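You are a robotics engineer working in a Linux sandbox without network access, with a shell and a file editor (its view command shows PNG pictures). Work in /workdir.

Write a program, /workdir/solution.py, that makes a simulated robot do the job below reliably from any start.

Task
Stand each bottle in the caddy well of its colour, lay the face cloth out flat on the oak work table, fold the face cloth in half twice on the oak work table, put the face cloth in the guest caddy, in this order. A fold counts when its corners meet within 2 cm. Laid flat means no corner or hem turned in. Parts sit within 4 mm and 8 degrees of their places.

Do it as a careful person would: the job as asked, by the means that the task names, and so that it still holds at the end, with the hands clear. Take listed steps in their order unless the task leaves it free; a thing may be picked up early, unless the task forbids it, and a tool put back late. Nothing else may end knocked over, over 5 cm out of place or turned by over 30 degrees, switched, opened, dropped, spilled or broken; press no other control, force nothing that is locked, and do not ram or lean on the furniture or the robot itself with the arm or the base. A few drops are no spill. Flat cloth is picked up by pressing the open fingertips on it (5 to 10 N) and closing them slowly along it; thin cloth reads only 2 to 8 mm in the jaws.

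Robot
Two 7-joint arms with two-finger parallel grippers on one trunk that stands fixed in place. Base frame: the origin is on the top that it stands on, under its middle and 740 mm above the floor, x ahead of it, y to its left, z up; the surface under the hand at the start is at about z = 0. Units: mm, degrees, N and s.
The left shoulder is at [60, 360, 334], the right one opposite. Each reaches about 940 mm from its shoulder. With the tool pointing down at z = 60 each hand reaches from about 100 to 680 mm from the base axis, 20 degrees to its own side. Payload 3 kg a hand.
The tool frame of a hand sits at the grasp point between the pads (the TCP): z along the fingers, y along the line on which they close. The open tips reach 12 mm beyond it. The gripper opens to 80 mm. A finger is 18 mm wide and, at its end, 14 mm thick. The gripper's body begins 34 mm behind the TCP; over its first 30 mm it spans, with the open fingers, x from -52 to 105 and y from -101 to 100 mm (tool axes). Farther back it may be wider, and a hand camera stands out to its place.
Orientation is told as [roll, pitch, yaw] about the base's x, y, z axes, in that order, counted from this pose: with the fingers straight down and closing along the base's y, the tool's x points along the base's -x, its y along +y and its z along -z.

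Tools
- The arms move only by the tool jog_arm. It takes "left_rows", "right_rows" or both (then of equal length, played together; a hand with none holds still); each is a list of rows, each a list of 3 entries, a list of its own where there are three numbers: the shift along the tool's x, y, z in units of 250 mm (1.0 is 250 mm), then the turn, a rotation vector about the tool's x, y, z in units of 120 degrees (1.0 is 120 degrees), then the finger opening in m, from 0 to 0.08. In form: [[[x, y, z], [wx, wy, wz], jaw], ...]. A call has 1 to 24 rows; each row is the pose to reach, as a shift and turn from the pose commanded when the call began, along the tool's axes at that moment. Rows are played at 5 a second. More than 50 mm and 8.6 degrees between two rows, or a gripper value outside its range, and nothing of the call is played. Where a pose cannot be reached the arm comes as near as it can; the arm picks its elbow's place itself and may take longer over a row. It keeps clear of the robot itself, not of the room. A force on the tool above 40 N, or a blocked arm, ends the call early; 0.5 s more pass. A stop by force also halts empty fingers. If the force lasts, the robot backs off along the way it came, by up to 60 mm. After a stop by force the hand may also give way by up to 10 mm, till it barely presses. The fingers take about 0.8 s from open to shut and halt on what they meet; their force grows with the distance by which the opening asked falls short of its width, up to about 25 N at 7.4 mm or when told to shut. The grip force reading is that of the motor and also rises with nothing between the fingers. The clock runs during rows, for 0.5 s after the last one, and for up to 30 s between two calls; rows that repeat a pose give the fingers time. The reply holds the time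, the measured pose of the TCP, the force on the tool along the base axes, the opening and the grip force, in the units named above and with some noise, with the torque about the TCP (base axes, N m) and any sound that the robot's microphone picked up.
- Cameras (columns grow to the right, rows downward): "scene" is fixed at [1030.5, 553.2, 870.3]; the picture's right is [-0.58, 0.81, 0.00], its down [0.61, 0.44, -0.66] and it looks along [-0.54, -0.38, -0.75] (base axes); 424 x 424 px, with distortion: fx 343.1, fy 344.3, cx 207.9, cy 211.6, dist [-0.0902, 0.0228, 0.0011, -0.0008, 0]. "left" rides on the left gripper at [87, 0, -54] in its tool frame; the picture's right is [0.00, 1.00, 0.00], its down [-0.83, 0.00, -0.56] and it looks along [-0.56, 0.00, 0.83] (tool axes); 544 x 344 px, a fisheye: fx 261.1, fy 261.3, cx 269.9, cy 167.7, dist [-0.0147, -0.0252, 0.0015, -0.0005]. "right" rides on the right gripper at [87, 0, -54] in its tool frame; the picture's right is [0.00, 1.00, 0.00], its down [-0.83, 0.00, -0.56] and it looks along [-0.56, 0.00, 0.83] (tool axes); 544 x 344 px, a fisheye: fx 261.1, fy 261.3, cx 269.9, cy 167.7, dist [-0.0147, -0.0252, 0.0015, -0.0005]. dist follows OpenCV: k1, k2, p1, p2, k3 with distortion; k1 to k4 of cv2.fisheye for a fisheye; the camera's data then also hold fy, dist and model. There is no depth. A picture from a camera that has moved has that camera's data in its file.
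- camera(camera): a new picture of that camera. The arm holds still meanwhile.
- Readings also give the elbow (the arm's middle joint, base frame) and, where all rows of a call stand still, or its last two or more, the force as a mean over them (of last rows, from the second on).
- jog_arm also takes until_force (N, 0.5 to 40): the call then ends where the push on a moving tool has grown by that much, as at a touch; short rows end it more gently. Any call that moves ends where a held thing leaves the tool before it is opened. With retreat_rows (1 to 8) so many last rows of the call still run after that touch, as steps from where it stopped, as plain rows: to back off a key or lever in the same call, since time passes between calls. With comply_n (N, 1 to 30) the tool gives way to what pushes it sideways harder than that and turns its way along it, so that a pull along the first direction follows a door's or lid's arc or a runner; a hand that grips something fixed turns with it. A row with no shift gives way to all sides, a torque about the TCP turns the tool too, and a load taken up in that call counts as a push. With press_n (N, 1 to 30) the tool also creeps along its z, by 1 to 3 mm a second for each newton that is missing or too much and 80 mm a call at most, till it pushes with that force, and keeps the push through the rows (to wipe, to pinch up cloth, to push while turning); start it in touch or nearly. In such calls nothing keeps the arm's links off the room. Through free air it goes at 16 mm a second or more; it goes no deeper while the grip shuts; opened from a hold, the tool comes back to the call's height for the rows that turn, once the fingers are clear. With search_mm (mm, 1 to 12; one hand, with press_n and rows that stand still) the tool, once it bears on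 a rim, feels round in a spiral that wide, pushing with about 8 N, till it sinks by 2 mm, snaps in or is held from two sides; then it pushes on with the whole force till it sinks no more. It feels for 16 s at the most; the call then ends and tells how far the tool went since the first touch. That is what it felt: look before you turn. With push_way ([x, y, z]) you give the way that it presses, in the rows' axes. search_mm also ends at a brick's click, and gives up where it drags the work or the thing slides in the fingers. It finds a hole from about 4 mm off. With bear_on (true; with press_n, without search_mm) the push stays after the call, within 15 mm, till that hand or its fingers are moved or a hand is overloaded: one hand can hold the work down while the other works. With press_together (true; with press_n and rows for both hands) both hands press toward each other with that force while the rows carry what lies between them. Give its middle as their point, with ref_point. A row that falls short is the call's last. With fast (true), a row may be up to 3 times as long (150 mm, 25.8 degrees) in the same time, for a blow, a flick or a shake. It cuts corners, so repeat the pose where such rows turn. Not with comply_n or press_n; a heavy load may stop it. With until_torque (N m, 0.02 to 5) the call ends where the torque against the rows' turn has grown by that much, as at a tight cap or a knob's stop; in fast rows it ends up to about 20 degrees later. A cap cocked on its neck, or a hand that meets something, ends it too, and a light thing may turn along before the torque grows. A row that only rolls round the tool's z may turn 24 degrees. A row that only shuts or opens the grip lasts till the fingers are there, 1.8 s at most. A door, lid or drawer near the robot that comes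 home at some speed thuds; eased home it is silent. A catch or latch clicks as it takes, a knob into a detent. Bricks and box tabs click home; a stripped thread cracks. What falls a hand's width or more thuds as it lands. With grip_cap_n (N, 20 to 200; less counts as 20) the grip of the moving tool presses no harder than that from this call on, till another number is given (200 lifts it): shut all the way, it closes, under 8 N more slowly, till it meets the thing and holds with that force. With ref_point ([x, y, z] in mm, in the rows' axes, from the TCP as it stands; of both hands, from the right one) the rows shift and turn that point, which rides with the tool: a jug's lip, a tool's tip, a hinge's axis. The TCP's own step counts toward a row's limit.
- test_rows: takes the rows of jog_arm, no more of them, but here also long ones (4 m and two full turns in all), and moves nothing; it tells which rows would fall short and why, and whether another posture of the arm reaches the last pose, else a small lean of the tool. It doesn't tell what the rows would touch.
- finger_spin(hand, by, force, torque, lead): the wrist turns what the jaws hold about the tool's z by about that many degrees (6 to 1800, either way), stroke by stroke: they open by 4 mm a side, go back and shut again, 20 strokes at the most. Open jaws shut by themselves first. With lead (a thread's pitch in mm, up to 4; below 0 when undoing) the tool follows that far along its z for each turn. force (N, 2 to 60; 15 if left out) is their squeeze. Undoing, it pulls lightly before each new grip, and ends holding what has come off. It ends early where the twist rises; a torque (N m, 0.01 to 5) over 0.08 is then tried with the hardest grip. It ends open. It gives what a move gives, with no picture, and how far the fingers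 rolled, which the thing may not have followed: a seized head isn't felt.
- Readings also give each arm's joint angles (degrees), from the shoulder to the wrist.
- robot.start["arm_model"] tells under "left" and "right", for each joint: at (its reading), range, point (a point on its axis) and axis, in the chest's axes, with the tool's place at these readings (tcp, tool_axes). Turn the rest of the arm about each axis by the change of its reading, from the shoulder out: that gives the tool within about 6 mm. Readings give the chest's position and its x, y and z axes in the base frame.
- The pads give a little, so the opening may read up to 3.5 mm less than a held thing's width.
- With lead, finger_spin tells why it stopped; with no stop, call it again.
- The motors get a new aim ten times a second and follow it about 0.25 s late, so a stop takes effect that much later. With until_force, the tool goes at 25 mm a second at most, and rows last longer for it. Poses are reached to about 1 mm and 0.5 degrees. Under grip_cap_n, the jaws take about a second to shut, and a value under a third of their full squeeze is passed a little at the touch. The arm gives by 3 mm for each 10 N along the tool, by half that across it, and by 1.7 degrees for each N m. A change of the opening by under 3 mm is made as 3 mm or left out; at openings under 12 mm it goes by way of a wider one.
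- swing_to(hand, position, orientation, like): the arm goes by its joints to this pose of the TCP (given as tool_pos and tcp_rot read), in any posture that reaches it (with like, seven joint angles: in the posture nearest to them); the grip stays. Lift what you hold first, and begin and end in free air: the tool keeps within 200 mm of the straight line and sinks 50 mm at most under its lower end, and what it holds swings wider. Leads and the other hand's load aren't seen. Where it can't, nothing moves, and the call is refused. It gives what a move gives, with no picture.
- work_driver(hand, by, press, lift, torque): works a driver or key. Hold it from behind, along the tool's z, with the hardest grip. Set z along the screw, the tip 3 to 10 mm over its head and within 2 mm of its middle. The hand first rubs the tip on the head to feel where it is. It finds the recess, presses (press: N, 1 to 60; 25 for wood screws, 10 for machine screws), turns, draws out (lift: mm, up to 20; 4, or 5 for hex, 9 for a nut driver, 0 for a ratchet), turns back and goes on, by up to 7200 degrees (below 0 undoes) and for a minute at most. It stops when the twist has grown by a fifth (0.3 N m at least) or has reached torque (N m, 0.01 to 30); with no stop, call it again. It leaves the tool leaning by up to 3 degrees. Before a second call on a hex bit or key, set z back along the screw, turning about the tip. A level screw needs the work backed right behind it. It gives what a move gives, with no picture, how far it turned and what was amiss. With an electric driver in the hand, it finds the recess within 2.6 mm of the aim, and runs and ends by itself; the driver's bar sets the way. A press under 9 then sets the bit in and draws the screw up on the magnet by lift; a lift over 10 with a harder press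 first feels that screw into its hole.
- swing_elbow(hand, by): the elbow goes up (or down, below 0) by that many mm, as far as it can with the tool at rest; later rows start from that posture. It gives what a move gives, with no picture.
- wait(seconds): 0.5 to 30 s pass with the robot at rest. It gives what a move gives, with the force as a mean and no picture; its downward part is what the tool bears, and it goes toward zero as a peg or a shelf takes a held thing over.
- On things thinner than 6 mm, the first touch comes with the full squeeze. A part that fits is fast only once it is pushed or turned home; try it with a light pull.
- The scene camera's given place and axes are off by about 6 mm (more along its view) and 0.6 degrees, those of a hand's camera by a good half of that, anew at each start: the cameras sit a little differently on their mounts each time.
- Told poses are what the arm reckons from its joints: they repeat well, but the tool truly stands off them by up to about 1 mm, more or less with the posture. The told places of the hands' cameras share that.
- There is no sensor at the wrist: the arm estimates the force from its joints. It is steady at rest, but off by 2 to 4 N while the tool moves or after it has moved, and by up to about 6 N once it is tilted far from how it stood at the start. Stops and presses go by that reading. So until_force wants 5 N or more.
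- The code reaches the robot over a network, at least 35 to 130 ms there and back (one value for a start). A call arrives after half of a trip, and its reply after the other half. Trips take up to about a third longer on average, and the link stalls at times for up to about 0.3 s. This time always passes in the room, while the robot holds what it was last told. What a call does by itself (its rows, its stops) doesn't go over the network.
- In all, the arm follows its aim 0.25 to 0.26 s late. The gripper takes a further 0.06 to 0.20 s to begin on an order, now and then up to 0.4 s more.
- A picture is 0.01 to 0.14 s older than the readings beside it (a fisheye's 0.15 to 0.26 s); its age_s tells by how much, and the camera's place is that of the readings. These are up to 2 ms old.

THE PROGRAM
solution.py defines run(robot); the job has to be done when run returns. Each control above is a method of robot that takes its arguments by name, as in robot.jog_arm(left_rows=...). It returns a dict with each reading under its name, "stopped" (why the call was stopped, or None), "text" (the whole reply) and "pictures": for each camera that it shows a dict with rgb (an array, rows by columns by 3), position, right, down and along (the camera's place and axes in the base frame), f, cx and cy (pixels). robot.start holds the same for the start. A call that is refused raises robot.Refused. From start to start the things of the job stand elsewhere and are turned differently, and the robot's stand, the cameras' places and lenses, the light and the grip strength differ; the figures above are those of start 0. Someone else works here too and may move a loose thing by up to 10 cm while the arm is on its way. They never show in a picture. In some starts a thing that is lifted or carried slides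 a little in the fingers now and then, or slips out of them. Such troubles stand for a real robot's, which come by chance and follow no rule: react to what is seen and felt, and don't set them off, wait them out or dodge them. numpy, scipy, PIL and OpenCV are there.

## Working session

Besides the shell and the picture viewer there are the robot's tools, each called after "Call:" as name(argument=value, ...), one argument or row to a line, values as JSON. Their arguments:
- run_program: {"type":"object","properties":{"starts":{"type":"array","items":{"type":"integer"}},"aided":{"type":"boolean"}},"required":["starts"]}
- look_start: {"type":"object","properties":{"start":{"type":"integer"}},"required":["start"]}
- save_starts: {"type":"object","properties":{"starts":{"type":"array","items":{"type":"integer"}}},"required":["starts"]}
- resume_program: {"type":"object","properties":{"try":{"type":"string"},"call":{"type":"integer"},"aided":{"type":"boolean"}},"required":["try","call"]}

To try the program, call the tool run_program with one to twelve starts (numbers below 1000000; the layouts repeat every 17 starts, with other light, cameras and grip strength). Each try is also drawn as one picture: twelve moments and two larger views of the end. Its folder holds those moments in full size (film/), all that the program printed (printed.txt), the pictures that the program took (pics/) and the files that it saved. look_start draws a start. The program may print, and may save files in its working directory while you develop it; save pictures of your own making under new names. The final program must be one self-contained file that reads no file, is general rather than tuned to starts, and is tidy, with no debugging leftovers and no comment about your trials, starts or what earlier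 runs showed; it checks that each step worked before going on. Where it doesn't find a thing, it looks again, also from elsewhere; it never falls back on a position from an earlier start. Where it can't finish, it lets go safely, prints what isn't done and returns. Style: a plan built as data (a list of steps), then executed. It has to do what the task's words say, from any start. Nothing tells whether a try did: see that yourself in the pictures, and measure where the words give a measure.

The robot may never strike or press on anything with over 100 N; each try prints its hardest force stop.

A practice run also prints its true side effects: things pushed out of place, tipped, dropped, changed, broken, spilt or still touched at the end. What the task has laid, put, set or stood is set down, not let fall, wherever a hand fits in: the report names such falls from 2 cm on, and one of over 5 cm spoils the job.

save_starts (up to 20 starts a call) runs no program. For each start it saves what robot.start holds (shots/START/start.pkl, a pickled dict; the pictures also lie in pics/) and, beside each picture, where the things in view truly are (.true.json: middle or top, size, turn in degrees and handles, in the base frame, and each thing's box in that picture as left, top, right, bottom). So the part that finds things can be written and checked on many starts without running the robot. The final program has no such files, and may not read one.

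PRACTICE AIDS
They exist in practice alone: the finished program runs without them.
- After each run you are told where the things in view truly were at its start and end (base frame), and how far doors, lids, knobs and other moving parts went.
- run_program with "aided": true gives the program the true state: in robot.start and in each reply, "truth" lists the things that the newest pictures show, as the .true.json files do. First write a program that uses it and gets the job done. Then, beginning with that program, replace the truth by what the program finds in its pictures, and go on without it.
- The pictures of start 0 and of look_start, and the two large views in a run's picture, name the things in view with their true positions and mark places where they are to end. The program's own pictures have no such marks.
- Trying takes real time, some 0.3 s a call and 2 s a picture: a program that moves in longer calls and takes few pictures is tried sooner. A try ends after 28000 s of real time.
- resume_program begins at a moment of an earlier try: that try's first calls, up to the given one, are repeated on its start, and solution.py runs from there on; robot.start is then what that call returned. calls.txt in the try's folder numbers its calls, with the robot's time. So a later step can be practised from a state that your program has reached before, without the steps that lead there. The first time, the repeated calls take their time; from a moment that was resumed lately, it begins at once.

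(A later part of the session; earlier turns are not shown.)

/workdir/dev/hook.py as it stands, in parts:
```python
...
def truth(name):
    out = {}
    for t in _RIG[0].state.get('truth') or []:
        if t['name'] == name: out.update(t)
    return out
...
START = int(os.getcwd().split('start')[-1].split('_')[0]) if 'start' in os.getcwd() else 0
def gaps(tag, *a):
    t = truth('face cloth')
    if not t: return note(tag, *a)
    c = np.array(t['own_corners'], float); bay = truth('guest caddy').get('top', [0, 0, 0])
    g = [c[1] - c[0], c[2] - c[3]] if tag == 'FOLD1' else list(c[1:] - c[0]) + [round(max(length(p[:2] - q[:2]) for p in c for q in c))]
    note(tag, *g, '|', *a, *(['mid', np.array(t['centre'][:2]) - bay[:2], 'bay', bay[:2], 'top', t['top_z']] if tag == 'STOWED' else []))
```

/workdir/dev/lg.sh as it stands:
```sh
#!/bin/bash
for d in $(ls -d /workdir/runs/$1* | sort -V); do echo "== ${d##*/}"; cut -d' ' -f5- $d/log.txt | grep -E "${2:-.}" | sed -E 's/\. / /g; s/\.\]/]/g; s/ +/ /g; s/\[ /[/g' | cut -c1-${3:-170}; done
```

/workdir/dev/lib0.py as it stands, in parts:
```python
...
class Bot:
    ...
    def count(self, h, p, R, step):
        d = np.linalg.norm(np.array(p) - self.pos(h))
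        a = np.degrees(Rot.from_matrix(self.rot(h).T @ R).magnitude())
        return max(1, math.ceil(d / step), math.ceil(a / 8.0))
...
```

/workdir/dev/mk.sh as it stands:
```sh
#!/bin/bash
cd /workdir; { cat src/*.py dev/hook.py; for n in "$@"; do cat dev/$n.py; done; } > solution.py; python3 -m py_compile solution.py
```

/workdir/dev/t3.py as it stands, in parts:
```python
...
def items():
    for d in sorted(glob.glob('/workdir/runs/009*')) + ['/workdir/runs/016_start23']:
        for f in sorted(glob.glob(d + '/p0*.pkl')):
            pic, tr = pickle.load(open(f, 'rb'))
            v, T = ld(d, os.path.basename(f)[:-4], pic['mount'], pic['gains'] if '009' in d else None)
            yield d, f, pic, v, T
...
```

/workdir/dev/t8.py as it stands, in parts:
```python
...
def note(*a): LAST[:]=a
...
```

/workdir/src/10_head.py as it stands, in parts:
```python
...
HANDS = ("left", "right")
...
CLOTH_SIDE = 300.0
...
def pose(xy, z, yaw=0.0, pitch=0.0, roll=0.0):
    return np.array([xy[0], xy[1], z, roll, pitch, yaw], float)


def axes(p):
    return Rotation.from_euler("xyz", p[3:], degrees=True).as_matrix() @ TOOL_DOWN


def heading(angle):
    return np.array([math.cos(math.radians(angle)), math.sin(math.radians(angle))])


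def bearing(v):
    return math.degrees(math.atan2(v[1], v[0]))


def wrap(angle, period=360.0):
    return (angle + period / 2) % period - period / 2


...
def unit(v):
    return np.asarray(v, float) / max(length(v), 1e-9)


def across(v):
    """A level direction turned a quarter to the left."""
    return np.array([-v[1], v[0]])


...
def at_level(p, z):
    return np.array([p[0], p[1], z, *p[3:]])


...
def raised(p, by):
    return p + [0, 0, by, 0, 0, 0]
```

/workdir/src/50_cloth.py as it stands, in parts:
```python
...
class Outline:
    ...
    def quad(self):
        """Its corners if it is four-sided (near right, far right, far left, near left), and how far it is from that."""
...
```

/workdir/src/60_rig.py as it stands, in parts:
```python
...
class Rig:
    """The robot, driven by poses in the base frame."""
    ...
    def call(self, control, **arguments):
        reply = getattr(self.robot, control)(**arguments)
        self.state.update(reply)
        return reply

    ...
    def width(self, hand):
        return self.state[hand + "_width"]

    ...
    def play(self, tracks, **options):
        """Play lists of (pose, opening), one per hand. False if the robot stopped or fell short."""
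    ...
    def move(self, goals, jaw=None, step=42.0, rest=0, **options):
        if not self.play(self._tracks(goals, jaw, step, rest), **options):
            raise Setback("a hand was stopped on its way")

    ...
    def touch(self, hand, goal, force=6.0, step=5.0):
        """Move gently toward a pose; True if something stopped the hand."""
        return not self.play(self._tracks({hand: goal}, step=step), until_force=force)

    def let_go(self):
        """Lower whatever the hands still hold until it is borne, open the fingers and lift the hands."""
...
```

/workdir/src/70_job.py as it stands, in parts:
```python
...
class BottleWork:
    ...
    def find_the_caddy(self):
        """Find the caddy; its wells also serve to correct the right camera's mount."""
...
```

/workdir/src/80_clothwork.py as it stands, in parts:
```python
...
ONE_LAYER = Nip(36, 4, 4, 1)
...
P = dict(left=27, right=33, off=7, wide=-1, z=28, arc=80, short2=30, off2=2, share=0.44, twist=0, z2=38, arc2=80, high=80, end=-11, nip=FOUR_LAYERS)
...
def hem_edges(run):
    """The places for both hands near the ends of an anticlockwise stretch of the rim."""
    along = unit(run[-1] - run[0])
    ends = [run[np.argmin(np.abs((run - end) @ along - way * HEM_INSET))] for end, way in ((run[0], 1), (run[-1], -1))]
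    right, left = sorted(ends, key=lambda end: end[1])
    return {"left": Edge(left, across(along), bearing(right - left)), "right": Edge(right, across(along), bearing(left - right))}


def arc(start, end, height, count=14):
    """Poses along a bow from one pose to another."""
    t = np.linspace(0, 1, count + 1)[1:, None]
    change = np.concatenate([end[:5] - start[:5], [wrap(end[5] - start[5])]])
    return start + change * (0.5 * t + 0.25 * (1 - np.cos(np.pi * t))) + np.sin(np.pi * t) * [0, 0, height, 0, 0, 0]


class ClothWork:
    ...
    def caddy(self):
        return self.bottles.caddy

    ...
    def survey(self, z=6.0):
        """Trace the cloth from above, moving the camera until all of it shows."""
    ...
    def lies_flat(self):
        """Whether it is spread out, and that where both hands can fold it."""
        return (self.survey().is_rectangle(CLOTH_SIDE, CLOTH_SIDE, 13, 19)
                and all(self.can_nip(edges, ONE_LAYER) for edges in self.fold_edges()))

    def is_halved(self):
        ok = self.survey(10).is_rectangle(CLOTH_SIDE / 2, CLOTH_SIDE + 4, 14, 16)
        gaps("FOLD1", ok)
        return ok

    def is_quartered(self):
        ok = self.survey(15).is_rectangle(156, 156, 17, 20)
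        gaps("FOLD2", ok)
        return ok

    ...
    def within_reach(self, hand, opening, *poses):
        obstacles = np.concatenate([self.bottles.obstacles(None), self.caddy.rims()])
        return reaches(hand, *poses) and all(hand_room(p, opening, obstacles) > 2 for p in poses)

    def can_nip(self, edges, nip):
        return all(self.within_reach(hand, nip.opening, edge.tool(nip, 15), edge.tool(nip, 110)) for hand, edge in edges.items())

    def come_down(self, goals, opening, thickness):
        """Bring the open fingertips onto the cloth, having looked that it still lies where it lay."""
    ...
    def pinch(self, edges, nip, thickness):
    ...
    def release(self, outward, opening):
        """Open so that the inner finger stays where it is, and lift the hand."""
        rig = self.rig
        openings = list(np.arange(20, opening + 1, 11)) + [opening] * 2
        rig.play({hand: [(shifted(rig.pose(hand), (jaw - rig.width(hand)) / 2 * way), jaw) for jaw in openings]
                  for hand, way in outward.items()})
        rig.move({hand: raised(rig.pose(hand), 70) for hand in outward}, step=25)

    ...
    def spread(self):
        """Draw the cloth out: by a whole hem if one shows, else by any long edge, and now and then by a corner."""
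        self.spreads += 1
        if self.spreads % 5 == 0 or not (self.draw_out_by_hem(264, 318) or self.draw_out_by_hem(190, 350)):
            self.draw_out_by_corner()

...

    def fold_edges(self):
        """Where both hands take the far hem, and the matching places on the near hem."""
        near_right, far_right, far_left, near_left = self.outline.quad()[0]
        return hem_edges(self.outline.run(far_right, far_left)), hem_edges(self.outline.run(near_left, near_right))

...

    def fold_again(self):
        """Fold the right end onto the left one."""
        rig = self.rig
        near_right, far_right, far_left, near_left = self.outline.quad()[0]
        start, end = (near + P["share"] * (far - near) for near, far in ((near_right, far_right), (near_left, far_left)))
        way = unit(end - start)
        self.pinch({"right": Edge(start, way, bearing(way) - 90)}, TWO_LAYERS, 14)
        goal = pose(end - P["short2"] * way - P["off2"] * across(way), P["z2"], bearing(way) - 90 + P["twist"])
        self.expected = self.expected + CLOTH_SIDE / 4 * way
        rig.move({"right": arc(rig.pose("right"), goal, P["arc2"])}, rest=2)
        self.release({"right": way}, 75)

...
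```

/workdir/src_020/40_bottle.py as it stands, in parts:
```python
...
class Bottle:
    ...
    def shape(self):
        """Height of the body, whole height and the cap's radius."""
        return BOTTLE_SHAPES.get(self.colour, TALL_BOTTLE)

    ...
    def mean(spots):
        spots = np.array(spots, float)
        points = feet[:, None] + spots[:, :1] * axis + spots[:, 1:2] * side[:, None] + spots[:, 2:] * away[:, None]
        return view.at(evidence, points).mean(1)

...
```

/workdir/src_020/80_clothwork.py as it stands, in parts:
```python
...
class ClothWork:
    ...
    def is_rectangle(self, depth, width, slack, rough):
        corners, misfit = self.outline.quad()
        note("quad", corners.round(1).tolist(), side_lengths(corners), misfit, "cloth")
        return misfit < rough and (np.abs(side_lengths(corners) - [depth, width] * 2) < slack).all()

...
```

Call:
run_program(
  starts=[0,1,2,3,4,5],
  aided=true,
)

```text
start 0: the program ran to its end; ended at 221 s after 102 calls; force stops 3, the hardest at 40 N; side effects: none; picture: runs/022_start0/film.png
truly, at the start (base frame, mm): after sun bottle middle [363.0, 375.0, 44.0], turned -102.0 degrees; bath foam bottle middle [443.0, 255.0, 44.0], turned -93.0 degrees; hand wash bottle middle [504.0, 411.0, 39.0], turned 60.0 degrees; bath salts bottle middle [363.0, 255.0, 37.0], turned -75.0 degrees; shampoo bottle middle [403.0, 315.0, 44.0], turned -66.0 degrees; face cloth middle [416.0, -17.0, 12.0], its own corners [[471.0, 97.0, 3.0], [387.0, 151.0, 3.0], [327.0, -131.0, 10.0], [445.0, -185.0, 3.0]], 43% lying open; oak work table top [353.0, 0.0, 0.0], turned -90.0 degrees; guest caddy top [340.0, -325.0, 5.0], turned -90.0 degrees; toiletries tray middle [403.0, 315.0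, 6.0], turned -90.0 degrees; yellow t-shirt middle [641.0, -371.0, 32.0], its own corners (two of the hem, then the upper outer ends) [[562.0, -376.0, 1.0], [634.0, -367.0, 1.0], [690.0, -469.0, 1.0], [586.0, -294.0, 1.0]], the middle of its top edge [725.0, -393.0, 5.0], 20% lying open
truly, at the end (base frame, mm): after sun bottle middle [363.0, 375.0, 44.0], turned -102.0 degrees; bath foam bottle middle [443.0, 255.0, 44.0], turned -93.0 degrees; hand wash bottle middle [504.0, 411.0, 39.0], turned 60.0 degrees; bath salts bottle middle [363.0, 255.0, 37.0], turned -75.0 degrees; shampoo bottle middle [403.0, 315.0, 44.0], turned -66.0 degrees; face cloth middle [456.0, 40.0, 12.0], its own corners [[395.0, -54.0, 3.0], [405.0, 0.0, 3.0], [352.0, 152.0, 3.0], [357.0, 143.0, 15.0]], 40% lying open; oak work table top [353.0, 0.0, 0.0], turned -90.0 degrees; guest caddy top [340.0, -325.0, 5.0], turned -90.0 degrees; toiletries tray middle [403.0, 315.0, 6.0], turned -90.0 degrees

start 1: the program crashed; ended at 224 s after 85 calls; force stops 0; side effects: gc cloth is still touched; picture: runs/022_start1/film.png
truly, at the start (base frame, mm): after sun bottle middle [333.0, 292.0, 44.0], turned -104.0 degrees; bath foam bottle middle [408.0, 169.0, 44.0], turned -95.0 degrees; hand wash bottle middle [413.0, 289.0, 44.0], turned -86.0 degrees; bath salts bottle middle [328.0, 172.0, 37.0], turned -77.0 degrees; shampoo bottle middle [371.0, 231.0, 44.0], turned -68.0 degrees; face cloth middle [306.0, -154.0, 14.0], its own corners [[365.0, -41.0, 3.0], [281.0, 13.0, 3.0], [215.0, -264.0, 11.0], [313.0, -313.0, 35.0]], 41% lying open; oak work table top [303.0, -100.0, 0.0], turned -90.0 degrees; guest caddy top [291.0, -425.0, 5.0], turned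 -90.0 degrees; toiletries tray middle [371.0, 231.0, 6.0], turned -92.0 degrees; guest caddy middle [328.0, -425.0, 14.0], turned -90.0 degrees; yellow t-shirt middle [591.0, -471.0, 32.0], its own corners (two of the hem, then the upper outer ends) [[512.0, -475.0, 1.0], [584.0, -467.0, 1.0], [640.0, -569.0, 1.0], [536.0, -394.0, 1.0]], the middle of its top edge [675.0, -493.0, 5.0], 20% lying open
truly, at the end (base frame, mm): after sun bottle middle [333.0, 292.0, 44.0], turned -104.0 degrees; hand wash bottle middle [413.0, 289.0, 44.0], turned -86.0 degrees; bath salts bottle middle [328.0, 172.0, 37.0], turned -77.0 degrees; face cloth middle [508.0, -123.0, 9.0], its own corners [[653.0, 37.0, 10.0], [480.0, -99.0, 3.0], [422.0, -291.0, 2.0], [502.0, -43.0, 3.0]], 47% lying open; oak work table top [303.0, -100.0, 0.0], turned -90.0 degrees; guest caddy top [290.0, -425.0, 5.0], turned -90.0 degrees; guest caddy middle [328.0, -425.0, 14.0], turned -90.0 degrees; yellow t-shirt middle [591.0, -471.0, 32.0], its own corners (two of the hem, then the upper outer ends) [[512.0, -475.0, 1.0], [584.0, -467.0, 1.0], [640.0, -569.0, 1.0], [536.0, -394.0, 1.0]], the middle of its top edge [675.0, -493.0, 5.0], 20% lying open; toiletries tray middle [371.0, 231.0, 6.0], turned -92.0 degrees
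Traceback (most recent call last):
  File "solution.py", line 1501, in run
    rig, job, cloth = prepare(robot)
                      ~~~~~~~^^^^^^^
  File "solution.py", line 1484, in prepare
    cloth.fold_once(); cloth.is_halved(); cloth.fold_again(); cloth.is_quartered()
    ~~~~~~~~~~~~~~~^^
  File "solution.py", line 1329, in fold_once
    self.pinch(edges, ONE_LAYER, 8)
    ~~~~~~~~~~^^^^^^^^^^^^^^^^^^^^^
  File "solution.py", line 1227, in pinch
    raise Setback("the fingers closed on nothing")
<run_path>.Setback: the fingers closed on nothing

start 2: the program ran to its end; ended at 266 s after 112 calls; force stops 1, the hardest at 40 N; side effects: none; picture: runs/022_start2/film.png
truly, at the start (base frame, mm): after sun bottle middle [377.0, 324.0, 44.0], turned -103.0 degrees; bath foam bottle middle [455.0, 202.0, 44.0], turned -94.0 degrees; hand wash bottle middle [481.0, 394.0, 39.0], turned -160.0 degrees; bath salts bottle middle [375.0, 204.0, 37.0], turned -76.0 degrees; shampoo bottle middle [416.0, 263.0, 44.0], turned -67.0 degrees; face cloth middle [364.0, -104.0, 14.0], its own corners [[428.0, 6.0, 3.0], [347.0, 65.0, 3.0], [267.0, -209.0, 11.0], [363.0, -264.0, 36.0]], 42% lying open; oak work table top [353.0, -50.0, 0.0], turned -90.0 degrees; guest caddy top [340.0, -375.0, 5.0], turned -90.0 degrees; toiletries tray middle [416.0, 263.0, 6.0], turned -91.0 degrees; guest caddy middle [378.0, -375.0, 14.0], turned -90.0 degrees; yellow t-shirt middle [641.0, -421.0, 32.0], its own corners (two of the hem, then the upper outer ends) [[562.0, -426.0, 1.0], [634.0, -417.0, 1.0], [690.0, -519.0, 1.0], [586.0, -344.0, 1.0]], the middle of its top edge [725.0, -443.0, 5.0], 20% lying open
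truly, at the end (base frame, mm): after sun bottle middle [372.0, 318.0, 44.0], turned -109.0 degrees; bath foam bottle middle [437.0, 189.0, 44.0], turned -100.0 degrees; hand wash bottle middle [481.0, 394.0, 39.0], turned -160.0 degrees; bath salts bottle middle [358.0, 199.0, 37.0], turned -82.0 degrees; shampoo bottle middle [404.0, 254.0, 44.0], turned -73.0 degrees; face cloth middle [464.0, 67.0, 18.0], its own corners [[419.0, 151.0, 9.0], [417.0, 150.0, 18.0], [413.0, 164.0, 20.0], [405.0, 149.0, 32.0]], 25% lying open; oak work table top [353.0, -50.0, 0.0], turned -90.0 degrees; guest caddy top [340.0, -375.0, 5.0], turned -90.0 degrees; toiletries tray middle [404.0, 254.0, 6.0], turned -97.0 degrees

start 3: the program ran to its end; ended at 251 s after 112 calls; force stops 3, the hardest at 40 N; side effects: none; picture: runs/022_start3/film.png
truly, at the start (base frame, mm): after sun bottle middle [311.0, 320.0, 44.0], turned -100.0 degrees; bath foam bottle middle [396.0, 203.0, 44.0], turned -91.0 degrees; hand wash bottle middle [405.0, 411.0, 39.0], turned -153.0 degrees; bath salts bottle middle [316.0, 200.0, 37.0], turned -73.0 degrees; shampoo bottle middle [354.0, 262.0, 44.0], turned -64.0 degrees; face cloth middle [315.0, -39.0, 12.0], its own corners [[377.0, 72.0, 3.0], [297.0, 131.0, 3.0], [218.0, -146.0, 10.0], [332.0, -209.0, 3.0]], 42% lying open; oak work table top [303.0, -50.0, 0.0], turned -90.0 degrees; guest caddy top [290.0, -375.0, 5.0], turned -90.0 degrees; toiletries tray middle [354.0, 262.0, 6.0], turned -88.0 degrees
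truly, at the end (base frame, mm): after sun bottle middle [311.0, 320.0, 44.0], turned -100.0 degrees; bath foam bottle middle [394.0, 202.0, 44.0], turned -102.0 degrees; hand wash bottle middle [405.0, 411.0, 39.0], turned -153.0 degrees; bath salts bottle middle [316.0, 200.0, 37.0], turned -73.0 degrees; shampoo bottle middle [354.0, 262.0, 44.0], turned -64.0 degrees; face cloth middle [506.0, -10.0, 16.0], its own corners [[419.0, -74.0, 4.0], [488.0, 26.0, 3.0], [472.0, 23.0, 3.0], [385.0, 107.0, 12.0]], 36% lying open; oak work table top [303.0, -50.0, 0.0], turned -90.0 degrees; guest caddy top [290.0, -375.0, 5.0], turned -90.0 degrees; toiletries tray middle [354.0, 262.0, 6.0], turned -88.0 degrees

start 4: the program ran to its end; ended at 271 s after 112 calls; force stops 0; side effects: none; picture: runs/022_start4/film.png
truly, at the start (base frame, mm): after sun bottle middle [363.0, 275.0, 44.0], turned -102.0 degrees; bath foam bottle middle [443.0, 155.0, 44.0], turned -93.0 degrees; hand wash bottle middle [462.0, 367.0, 39.0], turned -19.0 degrees; bath salts bottle middle [363.0, 155.0, 37.0], turned -75.0 degrees; shampoo bottle middle [403.0, 215.0, 44.0], turned -66.0 degrees; face cloth middle [411.0, -97.0, 12.0], its own corners [[455.0, 22.0, 3.0], [367.0, 68.0, 3.0], [332.0, -218.0, 10.0], [455.0, -262.0, 3.0]], 43% lying open; oak work table top [353.0, -100.0, 0.0], turned -90.0 degrees; guest caddy top [341.0, -425.0, 5.0], turned -90.0 degrees; toiletries tray middle [403.0, 215.0, 6.0], turned -90.0 degrees; yellow t-shirt middle [641.0, -471.0, 32.0], its own corners (two of the hem, then the upper outer ends) [[562.0, -475.0, 1.0], [634.0, -467.0, 1.0], [690.0, -569.0, 1.0], [586.0, -394.0, 1.0]], the middle of its top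 edge [725.0, -493.0, 5.0], 20% lying open; guest caddy middle [378.0, -425.0, 14.0], turned -90.0 degrees
truly, at the end (base frame, mm): after sun bottle middle [363.0, 275.0, 44.0], turned -102.0 degrees; bath foam bottle middle [443.0, 155.0, 44.0], turned -93.0 degrees; hand wash bottle middle [462.0, 367.0, 39.0], turned -19.0 degrees; bath salts bottle middle [363.0, 155.0, 37.0], turned -75.0 degrees; shampoo bottle middle [403.0, 215.0, 44.0], turned -66.0 degrees; face cloth middle [470.0, -22.0, 21.0], its own corners [[405.0, 45.0, 13.0], [407.0, 48.0, 22.0], [407.0, 60.0, 25.0], [407.0, 55.0, 38.0]], 23% lying open; oak work table top [353.0, -100.0, 0.0], turned -90.0 degrees; guest caddy top [341.0, -425.0, 5.0], turned -90.0 degrees; toiletries tray middle [403.0, 215.0, 6.0], turned -90.0 degrees

start 5: the program ran to its end; ended at 268 s after 112 calls; force stops 3, the hardest at 40 N; side effects: none; picture: runs/022_start5/film.png
truly, at the start (base frame, mm): after sun bottle middle [370.0, 324.0, 44.0], turned -102.0 degrees; bath foam bottle middle [451.0, 205.0, 44.0], turned -93.0 degrees; hand wash bottle middle [440.0, 419.0, 39.0], turned 127.0 degrees; bath salts bottle middle [371.0, 204.0, 37.0], turned -75.0 degrees; shampoo bottle middle [411.0, 265.0, 44.0], turned -66.0 degrees; face cloth middle [344.0, -18.0, 12.0], its own corners [[411.0, 89.0, 3.0], [333.0, 152.0, 3.0], [242.0, -121.0, 10.0], [354.0, -189.0, 3.0]], 43% lying open; oak work table top [353.0, -50.0, 0.0], turned -90.0 degrees; guest caddy top [341.0, -375.0, 5.0], turned -90.0 degrees; toiletries tray middle [411.0, 265.0, 6.0], turned -90.0 degrees
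truly, at the end (base frame, mm): after sun bottle middle [370.0, 324.0, 44.0], turned -102.0 degrees; bath foam bottle middle [451.0, 205.0, 44.0], turned -93.0 degrees; hand wash bottle middle [440.0, 419.0, 39.0], turned 127.0 degrees; bath salts bottle middle [371.0, 204.0, 37.0], turned -75.0 degrees; shampoo bottle middle [411.0, 265.0, 44.0], turned -66.0 degrees; face cloth middle [453.0, -6.0, 15.0], its own corners [[336.0, -2.0, 3.0], [361.0, -19.0, 12.0], [361.0, 102.0, 4.0], [454.0, -119.0, 22.0]], 31% lying open; oak work table top [353.0, -50.0, 0.0], turned -90.0 degrees; guest caddy top [341.0, -375.0, 5.0], turned -90.0 degrees; toiletries tray middle [411.0, 265.0, 6.0], turned -90.0 degrees
```

```bash
cd /workdir; dev/lg.sh 022 "FOLD|NIP|HANG|LAID|SETBACK|VAR| ! " 200
```

```text
== 022_start0
FOLD1 [-1 7 8] [1 10 15] | True 
FOLD2 [-1 7 5] [1 9 10] [3 8 20] 9 | True 
VAR (26, 0, 0, 5) 
NIP [-1 7 5] [0 9 10] [3 8 20] 9 | z 12.9 13.0 w 77.7 tipdepth [18.03 23.8 24.56 21.77] 
HANG [2 20 -4] [107 24 248] [116 15 254] 117 | 
LAID [1 18 4] [-8 157 30] [0 148 34] 157 | 
FOLD2 [1 19 4] [-28 162 7] [-19 156 22] 164 | False 
NIP [1 19 4] [-28 162 7] [-19 156 22] 164 | z 12.8 12.8 w 76.2 tipdepth [-91.59 -80.24 33.31 22.55] 
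HANG [1 19 4] [-27 163 7] [-19 155 23] 165 | 
LAID [1 19 4] [-28 163 0] [-22 158 7] 165 | 
FOLD2 [2 18 3] [-11 171 0] [-6 163 11] 171 | False 
NIP [2 18 3] [-23 150 4] [-5 150 25] 152 | z 22.3 20.5 w 10.1 tipdepth [-105.88 -92.06 31.42 21.37] 
HANG [2 14 -6] [41 44 217] [58 40 237] 70 | 
LAID [11 57 0] [-34 209 10] [-17 205 30] 212 | 
FOLD2 [10 54 0] [-43 206 0] [-38 197 12] 210 | False 
== 022_start1
== 022_start2
FOLD1 [3 2 12] [2 8 16] | True 
FOLD2 [2 2 5] [1 15 7] [-1 3 18] 15 | True 
VAR (32, 0, 0, 5) 
NIP [2 0 10] [-2 10 20] [0 -3 35] 13 | z 15.4 15.2 w 10.4 tipdepth [21.04 19.71 29.83 18.8 ] 
HANG [2 0 10] [-2 10 19] [2 -6 36] 16 | 
LAID [2 0 10] [-1 9 19] [0 -8 33] 17 | 
FOLD2 [-1 -2 9] [-5 10 14] [-11 -10 19] 21 | False 
NIP [-1 -2 9] [-5 10 14] [-11 -10 19] 21 | z 12.2 12.3 w 64.1 tipdepth [7.54 6.77 18.25 7.8 ] 
HANG [1 -1 9] [-4 10 13] [-10 -9 19] 20 | 
LAID [1 -1 3] [-4 11 9] [-15 -9 8] 23 | 
FOLD2 [-1 -1 6] [-2 12 9] [-17 -6 14] 23 | False 
NIP [-2 2 11] [-3 17 17] [-3 2 22] 17 | z 24.2 24.1 w 8.6 tipdepth [7.36 10.06 23.81 10.52] 
HANG [-2 1 11] [-2 16 16] [-3 2 22] 16 | 
LAID [-1 1 11] [-2 16 16] [-2 2 22] 16 | 
FOLD2 [-2 -1 9] [-6 13 11] [-14 -2 23] 17 | False 
== 022_start3
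FOLD1 [-9 5 4] [-16 10 0] | True 
FOLD2 [-10 5 4] [-10 21 9] [5 8 20] 23 | True 
VAR (40, 0, 0, 7) 
NIP [-11 1 3] [-10 17 15] [1 1 31] 20 | z 17.8 16.7 w 13.4 tipdepth [20.32 27.87 39.88 20.5 ] 
HANG [-10 1 3] [-9 17 15] [2 0 31] 20 | 
LAID [-10 1 2] [-9 17 14] [3 1 30] 20 | 
FOLD2 [-10 4 5] [-11 19 13] [2 5 27] 22 | False 
NIP [-10 4 5] [-11 19 13] [2 5 27] 22 | z 12.6 12.5 w 76.9 tipdepth [6.55 15.87 28.29 9.25] 
HANG [24 43 -7] [23 77 17] [76 -10 255] 102 | 
LAID [30 47 -2] [52 96 -2] [-19 119 26] 121 | 
FOLD2 [30 48 -2] [52 97 -2] [-29 103 17] 110 | False 
NIP [30 48 -2] [52 97 -2] [-29 103 17] 110 | z 12.4 12.3 w 52.4 tipdepth [-57.67 -49.16 -33.92 31.44] 
HANG [39 24 -32] [40 -32 -15] [47 -27 238] 56 | 
LAID [67 99 0] [50 97 2] [-47 152 36] 159 | 
FOLD2 [69 100 -1] [53 97 -1] [-34 181 8] 184 | False 
== 022_start4
FOLD1 [5 3 11] [1 9 16] | True 
FOLD2 [4 3 5] [4 11 9] [5 5 20] 12 | True 
VAR (26, 10, 20, 5) 
NIP [0 -2 6] [1 12 21] [4 2 37] 14 | z 14.8 14.7 w 11.2 tipdepth [22.08 20.59 30.37 20.91] 
HANG [1 -2 6] [2 10 21] [8 -3 44] 14 | 
LAID [1 -2 7] [1 11 21] [2 -2 33] 13 | 
FOLD2 [3 5 9] [0 14 14] [-1 9 28] 14 | False 
NIP [2 1 5] [2 11 7] [3 5 30] 11 | z 17.8 14.8 w 7.6 tipdepth [18.51 17.81 24.93 19.96] 
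HANG [1 1 5] [1 10 8] [4 4 30] 10 | 
LAID [1 1 5] [2 10 8] [4 3 30] 10 | 
FOLD2 [3 5 6] [2 16 11] [2 12 25] 16 | False 
NIP [1 1 7] [-2 10 12] [3 7 27] 10 | z 15.0 14.9 w 8.6 tipdepth [21.04 21.05 29.59 23.95] 
HANG [0 0 7] [-3 8 12] [9 5 33] 12 | 
LAID [0 1 8] [-2 10 12] [6 6 30] 10 | 
FOLD2 [2 3 9] [2 15 12] [2 10 25] 15 | False 
== 022_start5
FOLD1 [-1 1 10] [1 7 15] | True 
FOLD2 [-1 0 6] [3 13 6] [1 1 19] 14 | True 
VAR (26, 10, -20, 5) 
NIP [-1 -3 12] [0 10 16] [0 -1 27] 13 | z 14.8 14.6 w 42.0 tipdepth [11.69 10.13 19.09 10.94] 
HANG [-1 1 6] [3 15 8] [-2 0 19] 16 | 
LAID [0 1 4] [3 15 5] [-2 -1 14] 17 | 
FOLD2 [-1 2 6] [0 15 7] [-3 -1 21] 16 | True 
NIP [-1 1 4] [-3 6 2] [2 6 28] 7 | z 14.7 14.7 w 8.4 tipdepth [11.02 12.41 16.83 12.66] 
HANG [-1 1 3] [-3 6 2] [5 8 28] 9 | 
LAID [-1 1 4] [-3 6 2] [3 6 29] 7 | 
FOLD2 [0 -2 6] [-2 10 4] [-4 -3 20] 13 | True 
NIP [0 -1 5] [-2 10 2] [-4 -3 21] 13 | z 14.5 14.6 w 46.5 tipdepth [12.62 11.99 20.45 13.85] 
HANG [35 -41 16] [137 -23 246] [98 -131 7] 164 | 
LAID [25 -16 9] [14 96 21] [118 -116 21] 236 | 
FOLD2 [25 -17 9] [25 104 1] [118 -117 19] 240 | False 
```

```bash
cd /workdir; dev/lg.sh 022 "^!" 260; grep -E "quad|hem|nip|corner|slide" runs/022_start1/log.txt | cut -c1-250; grep -E "NIP|HANG|LAID|FOLD2" runs/022_start4/log.txt | cut -c1-40 | head -6;  grep -E "NIP|HANG|LAID|FOLD2" runs/022_start2/log.txt | cut -c1-40 | head -6
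```

```text
== 022_start0
! jog_arm ['stopped in row 5 (left hand): the force on the tool passed its limit at 40 N (the readings are from after the stop); the commanded pose is now the measured one'] 
! jog_arm ['stopped in row 8 (left hand): the force on the tool passed its limit at 40 N (the readings are from after the stop); the commanded pose is now the measured one'] 
! jog_arm ['stopped in row 5 (left hand): the force on the tool passed its limit at 40 N (the readings are from after the stop); the commanded pose is now the measured one'] 
== 022_start1
== 022_start2
! jog_arm ['stopped in row 8 (left hand): the force on the tool passed its limit at 40 N (the readings are from after the stop); the commanded pose is now the measured one'] 
== 022_start3
! jog_arm ['stopped in row 5 (left hand): the force on the tool passed its limit at 40 N (the readings are from after the stop); the commanded pose is now the measured one'] 
! jog_arm ['stopped in row 8 (left hand): the force on the tool passed its limit at 40 N (the readings are from after the stop); the commanded pose is now the measured one'] 
! jog_arm ['stopped in row 11 (left hand): the force on the tool passed its limit at 40 N (the readings are from after the stop); the commanded pose is now the measured one'] 
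== 022_start4
== 022_start5
! jog_arm ['stopped in row 12 (left hand): the force on the tool passed its limit at 40 N (the readings are from after the stop); the commanded pose is now the measured one'] 
! jog_arm ['stopped in row 8 (left hand): the force on the tool passed its limit at 40 N (the readings are from after the stop); the commanded pose is now the measured one'] 
! jog_arm ['stopped in row 11 (left hand): the force on the tool passed its limit at 40 N (the readings are from after the stop); the commanded pose is now the measured one'] 
[22s w38 c12 p6] hem [280.6   12.58] [ 215.2  -263.91] False 
[22s w38 c12 p6] slide left [ 296.56 -137.17   20.      0.      0.    -13.31] [ 420.   -110.63   20.      0.      0.     -0.  ] 
[45s w81 c22 p8] quad [[395.9, -244.1], [502.3, -293.3], [469.0, 16.0], [373.8, 25.4]] [117.23 311.13  95.62 270.39] 36.54 cloth TRUE [[469, -1, 3], [380, 38, 5], [360, -247, 11], [461, -288, 3]] top 29.0 open 0.43
[45s w81 c22 p8] hem [379.62  38.26] [ 360.56 -246.26] True 
[64s w141 c28 p9] nip [(20.6, 7.6), (16.2, 7.2)] 
[86s w209 c36 p10] quad [[361.9, -254.4], [661.5, -262.3], [671.7, 38.7], [375.5, 45.4]] [299.68 301.14 296.27 300.03] 13.09 cloth TRUE [[377, 45, 3], [673, 36, 7], [662, -261, 3], [362, -254, 3]] top 10.0 open 1.0
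[86s w209 c36 p10] hem [376.9   41.82] [ 364.64 -252.48] True 
[106s w264 c42 p11] nip [(16.2, 6.7), (16.0, 3.9)] 
[128s w327 c50 p12] quad [[374.9, -263.5], [673.4, -251.1], [674.0, 45.1], [405.2, 19.7]] [298.77 296.22 269.96 284.8 ] 22.82 cloth TRUE [[669, 43, 12], [428, 14, 3], [374, -261, 3], [671, -252, 11]] top 21.0 open 1.0
[128s w327 c50 p12] hem [ 376.15 -259.59] [ 671.3  -250.97] False 
[128s w327 c50 p12] hem [ 671.3  -250.97] [668.39  42.74] True 
[148s w381 c56 p13] nip [(16.0, 3.3), (16.4, 5.1)] 
[170s w430 c64 p14] quad [[362.8, -260.2], [662.2, -260.4], [675.4, 37.4], [376.1, 43.8]] [299.47 298.05 299.39 304.33] 14.61 cloth TRUE [[673, 36, 6], [376, 44, 3], [363, -258, 3], [660, -260, 11]] top 11.0 open 1.0
[170s w430 c64 p14] corner left [669.32  34.89] -40.61 45 cloth TRUE [[673, 36, 6], [376, 44, 3], [363, -258, 3], [660, -260, 11]] top 11.0 open 1.0
[187s w459 c70 p15] nip [(16.1, 3.7)] 
[212s w531 c79 p16] quad [[328.9, -237.9], [458.3, -311.8], [691.5, 54.2], [534.7, 106.0]] [148.95 433.99 165.12 400.78] 114.1 cloth TRUE [[653, 37, 10], [480, -99, 3], [439, -306, 3], [502, -43, 3]] top 42.0 open 0.49
[224s w577 c85 p17] nip [(13.1, 0.0), (16.8, 6.8)] 
[133s w329 c58 p14] FOLD2 [4. 3. 5.] [ 4
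[153s w386 c65 p16] NIP [ 0. -2.  6.] [ 
[158s w408 c67 p17] HANG [ 1. -2.  6.] [
[164s w438 c71 p19] LAID [ 1. -2.  7.] [
[176s w457 c76 p20] FOLD2 [3. 5. 9.] [ 0
[198s w517 c83 p22] NIP [2. 1. 5.] [ 2. 
[139s w357 c58 p14] FOLD2 [2. 2. 5.] [ 1
[155s w397 c65 p16] NIP [ 2.  0. 10.] [-
[160s w415 c67 p17] HANG [ 2.  0. 10.] [
[166s w446 c71 p19] LAID [ 2.  0. 10.] [
[188s w499 c76 p20] FOLD2 [-1. -2.  9.] 
[201s w525 c83 p22] NIP [-1. -2.  9.] [-
```

```bash
cd /workdir; python3 -c "
import cv2,numpy as np,glob,re
rows=[]
for s in (4,2,3):
    d=f'runs/022_start{s}'
    im=[]
    for k in (14,16,17,18,19,20):
        a=cv2.imread(d+'/my_p%03d.png'%k)
        a=a[20:320,122:422] if a.shape[1]==544 else cv2.resize(a[110:310,110:310],(300,300))
        im.append(cv2.resize(a,(260,260)))
    rows.append(np.hstack(im))
cv2.imwrite('pics/tmp.png',np.vstack(rows))"; grep quad runs/022_start[234]/log.txt | cut -c1-200 | sed -E 's/quad \[\[.*\]\] \[/ [/' | head -30
```

```text
runs/022_start2/log.txt:[44s w80 c22 p8]  [108.16 309.34  96.83 267.21] 44.95 cloth TRUE [[466, 47, 3], [377, 87, 3], [358, -199, 1
runs/022_start2/log.txt:[91s w226 c36 p10]  [300.49 299.62 296.2  299.48] 13.16 cloth TRUE [[380, 99, 3], [674, 87, 7], [660, -208,
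runs/022_start2/log.txt:[119s w296 c48 p12]  [149.29 310.05 145.2  300.37] 7.07 cloth TRUE [[377, 98, 3], [380, 100, 15], [366, -1
runs/022_start2/log.txt:[139s w357 c58 p14]  [148.52 156.39 148.31 160.65] 5.8 cloth TRUE [[378, 99, 3], [380, 101, 8], [379, 114, 
runs/022_start2/log.txt:[188s w499 c76 p20]  [152.4  150.92 129.51 157.87] 16.49 cloth TRUE [[387, 110, 6], [386, 108, 15], [382, 1
runs/022_start2/log.txt:[225s w604 c94 p26]  [152.53 154.87 131.43 163.71] 18.32 cloth TRUE [[420, 150, 3], [419, 149, 9], [418, 162,
runs/022_start2/log.txt:[266s w760 c112 p32]  [153.29 161.9  133.4  145.02] 10.61 cloth TRUE [[419, 151, 9], [417, 150, 18], [413, 1
runs/022_start3/log.txt:[45s w81 c22 p8]  [120.17 311.35  94.38 269.4 ] 31.97 cloth TRUE [[463, 51, 3], [377, 89, 3], [356, -196, 1
runs/022_start3/log.txt:[86s w204 c36 p10]  [299.85 299.53 298.85 300.8 ] 12.19 cloth TRUE [[378, 106, 3], [672, 89, 13], [658, -2
runs/022_start3/log.txt:[114s w273 c48 p12]  [151.97 308.44 147.95 301.91] 8.31 cloth TRUE [[382, 105, 3], [373, 110, 7], [339, -1
runs/022_start3/log.txt:[133s w332 c58 p14]  [151.35 151.61 154.69 161.69] 10.69 cloth TRUE [[383, 105, 3], [373, 110, 7], [373, 12
runs/022_start3/log.txt:[173s w447 c76 p20]  [155.69 154.77 152.06 154.67] 20.64 cloth TRUE [[389, 113, 9], [379, 117, 14], [378, 1
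runs/022_start3/log.txt:[209s w544 c94 p26]  [127.21 180.73 192.95 183.22] 32.57 cloth TRUE [[405, -5, 5], [435, 43, 3], [457, 92, 
runs/022_start3/log.txt:[251s w663 c112 p32]  [160.79 217.39 184.1  233.74] 87.82 cloth TRUE [[419, -74, 4], [488, 26, 3], [472, 2
runs/022_start4/log.txt:[45s w76 c22 p8]  [148.5  309.44  95.43 262.72] 21.77 cloth TRUE [[469, 2, 3], [381, 40, 3], [358, -247, 11
runs/022_start4/log.txt:[84s w196 c36 p10]  [299.6  299.81 296.57 299.98] 12.31 cloth TRUE [[381, 54, 3], [676, 36, 7], [658, -260,
runs/022_start4/log.txt:[113s w268 c48 p12]  [148.73 307.48 146.49 305.89] 6.31 cloth TRUE [[378, 55, 3], [383, 58, 14], [363, -235
runs/022_start4/log.txt:[133s w329 c58 p14]  [150.   154.64 150.66 158.13] 6.5 cloth TRUE [[378, 56, 3], [382, 59, 8], [382, 67, 12],
runs/022_start4/log.txt:[176s w457 c76 p20]  [144.85 160.98 147.8  127.  ] 10.98 cloth TRUE [[391, 49, 3], [394, 54, 12], [391, 63, 
runs/022_start4/log.txt:[225s w640 c94 p26]  [146.95 161.01 142.06 124.1 ] 14.2 cloth TRUE [[397, 46, 10], [400, 51, 16], [399, 62, 
runs/022_start4/log.txt:[271s w781 c112 p32]  [146.52 160.47 137.87 124.67] 17.19 cloth TRUE [[405, 45, 13], [407, 48, 22], [407, 60
```

View /workdir/pics/tmp.png

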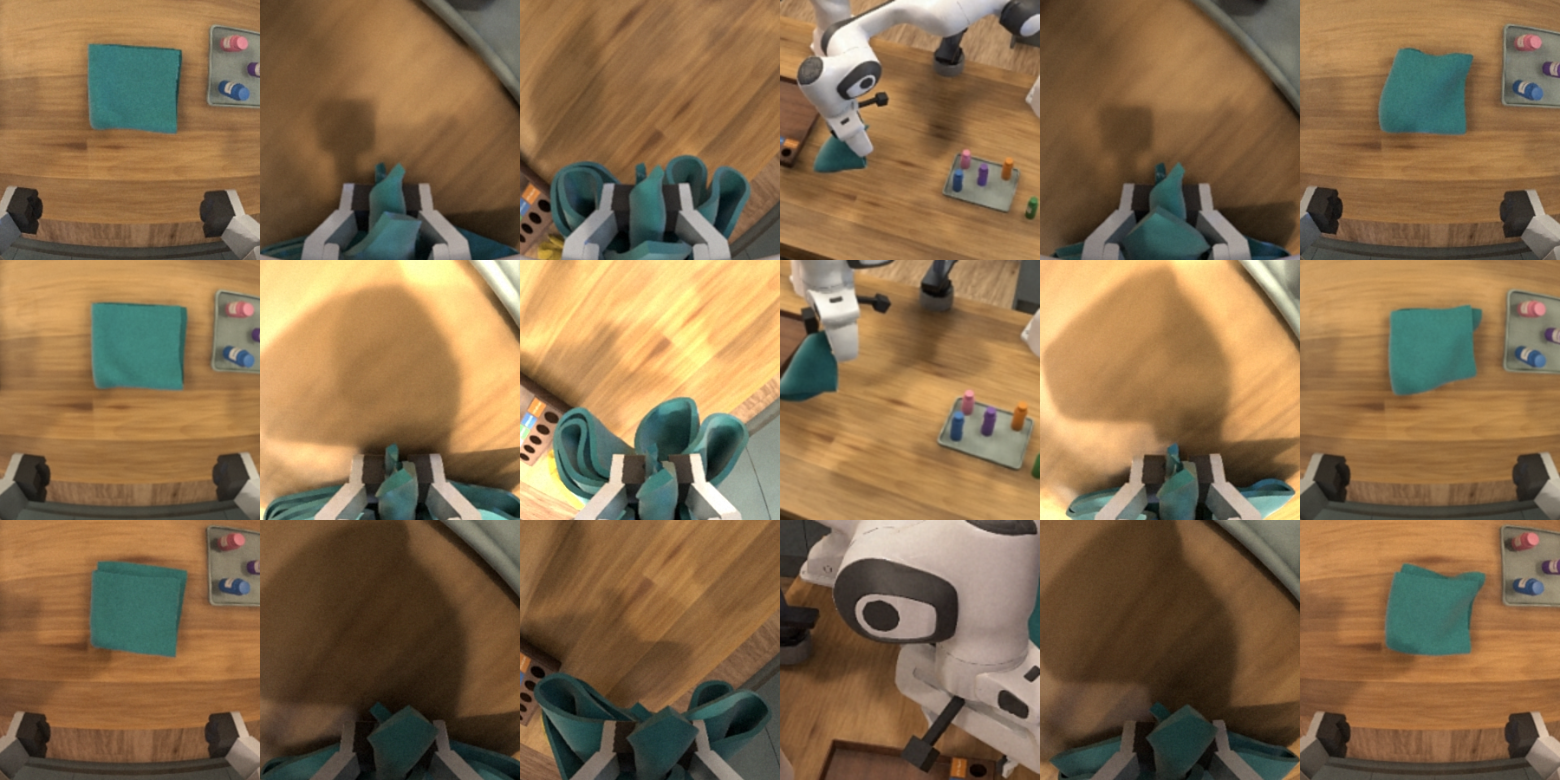

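```bash
cd /workdir; python3 - <<'E'
def sub(f, a, b):
    s=open(f).read(); assert s.count(a)==1, (f,a,s.count(a)); open(f,'w').write(s.replace(a,b))
f='src/80_clothwork.py'
sub(f,'''        return (self.survey().is_rectangle(CLOTH_SIDE, CLOTH_SIDE, 13, 19)
                and all(self.can_nip(edges, ONE_LAYER) for edges in self.fold_edges()))
''','''        if not self.survey().is_rectangle(CLOTH_SIDE, CLOTH_SIDE, 13, 19):
            return False
        edges, ends = self.first_fold_way()
        return self.can_nip(edges, ONE_LAYER) and all(self.within_reach(hand, 64, end) for hand, end in ends.items())
''')
s=open(f).read()
a=s.index('    def fold_edges'); b=s.index('    def fold_again')
s=s[:a]+'''    def first_fold_way(self):
        """Where both hands take the far hem, and their poses where they let it go over the near hem."""
        near_right, far_right, far_left, near_left = self.outline.quad()[0]
        ends = {hand: pose(edge.point + P[hand] * edge.inward + (P["off"] + P["wide"] * (1 if hand == "left" else -1)) * across(edge.inward), P["z"], edge.yaw)
                for hand, edge in hem_edges(self.outline.run(near_left, near_right)).items()}
        return hem_edges(self.outline.run(far_right, far_left)), ends

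    def fold_once(self):
        """Fold the far hem onto the near one."""
        rig = self.rig
        edges, ends = self.first_fold_way()
        self.pinch(edges, ONE_LAYER, 8)
        way = heading(ends["right"][5] + 90)
        self.expected = self.expected + CLOTH_SIDE / 4 * way
        self.first_fold = bearing(-way)
        rig.move({hand: arc(rig.pose(hand), ends[hand], P["arc"]) for hand in HANDS}, rest=2)
        self.release({hand: way for hand in HANDS}, 64)

'''+s[b:]
open(f,'w').write(s)
E
cat > dev/base.py <<'E'
WORK_BESIDE = 315.0
def peek(r, tag, *a, cam='right'):
    r.call('camera', camera=cam); gaps(tag, *a)
def own(): return np.array(truth('face cloth')['own_corners'], float)
def prepare(robot):
    rig = Rig(robot); job = BottleWork(rig); cloth = ClothWork(rig, job)
    job.find_the_caddy(); cloth.survey()
    for _ in range(4):
        cloth.spread()
        if cloth.lies_flat(): break
    cloth.fold_once(); cloth.is_halved(); cloth.fold_again(); cloth.is_quartered()
    return rig, job, cloth
E
cat > dev/s2.py <<'E'
def carry(self, to, floor, yaw0, yaw1, opening, press, shift):
    rig = self.rig
    corners = self.outline.quad()[0]; c = corners.mean(0)
    turn = wrap(bearing(corners[1] + corners[2] - corners[0] - corners[3]), 90.0)
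    off = unit(own()[:, :2].mean(0) - c) * shift
    goal = pose(c + off, 0, yaw0 + turn, 20); goal[:2] -= 12 * axes(goal)[:2, 2]
    self.come_down({'right': goal}, opening, 35)
    z0 = rig.pose('right')[2]
    openings = [opening] * 3 + list(np.arange(opening - 4, 19, -4)) + [0] * 3
    rig.play({'right': [(rig.pose('right'), o) for o in openings]}, press_n=press)
    here = rig.pose('right')
    peek(rig, 'NIP', 'z', z0, here[2], 'w', rig.width('right'))
    o2 = Rotation.from_euler('z', yaw1 - yaw0 - turn, degrees=True).apply([*off, 0])[:2]
    end = pose(to + o2, here[2] + floor, yaw1, 20); end[:2] -= 12 * axes(end)[:2, 2]
    rig.move({'right': [at_level(here, 125)]}, step=15, rest=2); peek(rig, 'HANG'); rig.call('camera', camera='scene')
    rig.move({'right': [at_level(end, 125), raised(end, 12)]}, step=15, rest=1)
    rig.touch('right', raised(end, -8), 5, 4)
    peek(rig, 'LAID', rig.pose('right')[2] - end[2])
    rig.play({'right': [(rig.pose('right'), o) for o in list(np.arange(24, opening + 1, 4)) + [opening] * 2]}, press_n=3)
    rig.move({'right': raised(rig.pose('right'), 80)}, step=20)
    self.expected = to
    self.is_quartered()
def run(robot):
    rig, job, cloth = prepare(robot)
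    yaw, opening, press, shift = V = [(0, 80, 5, 0), (90, 80, 5, 0), (0, 80, 10, 0), (90, 80, 10, 0), (0, 64, 7, 0), (45, 80, 7, 20)][START % 6]
    note('VAR', V)
    home = cloth.outline.middle - (0, 70)
    try:
        carry(cloth, job.caddy.bay, 5, yaw, 0 if yaw != 45 else 45, opening, press, shift)
        carry(cloth, home, -5, 0, 0, opening, press, 0)
        carry(cloth, job.caddy.bay, 5, 90, 0, opening, press, 0)
    except Setback as e: note('SETBACK', e); rig.let_go()
E
dev/mk.sh base s2
```

```text
(no output)
```

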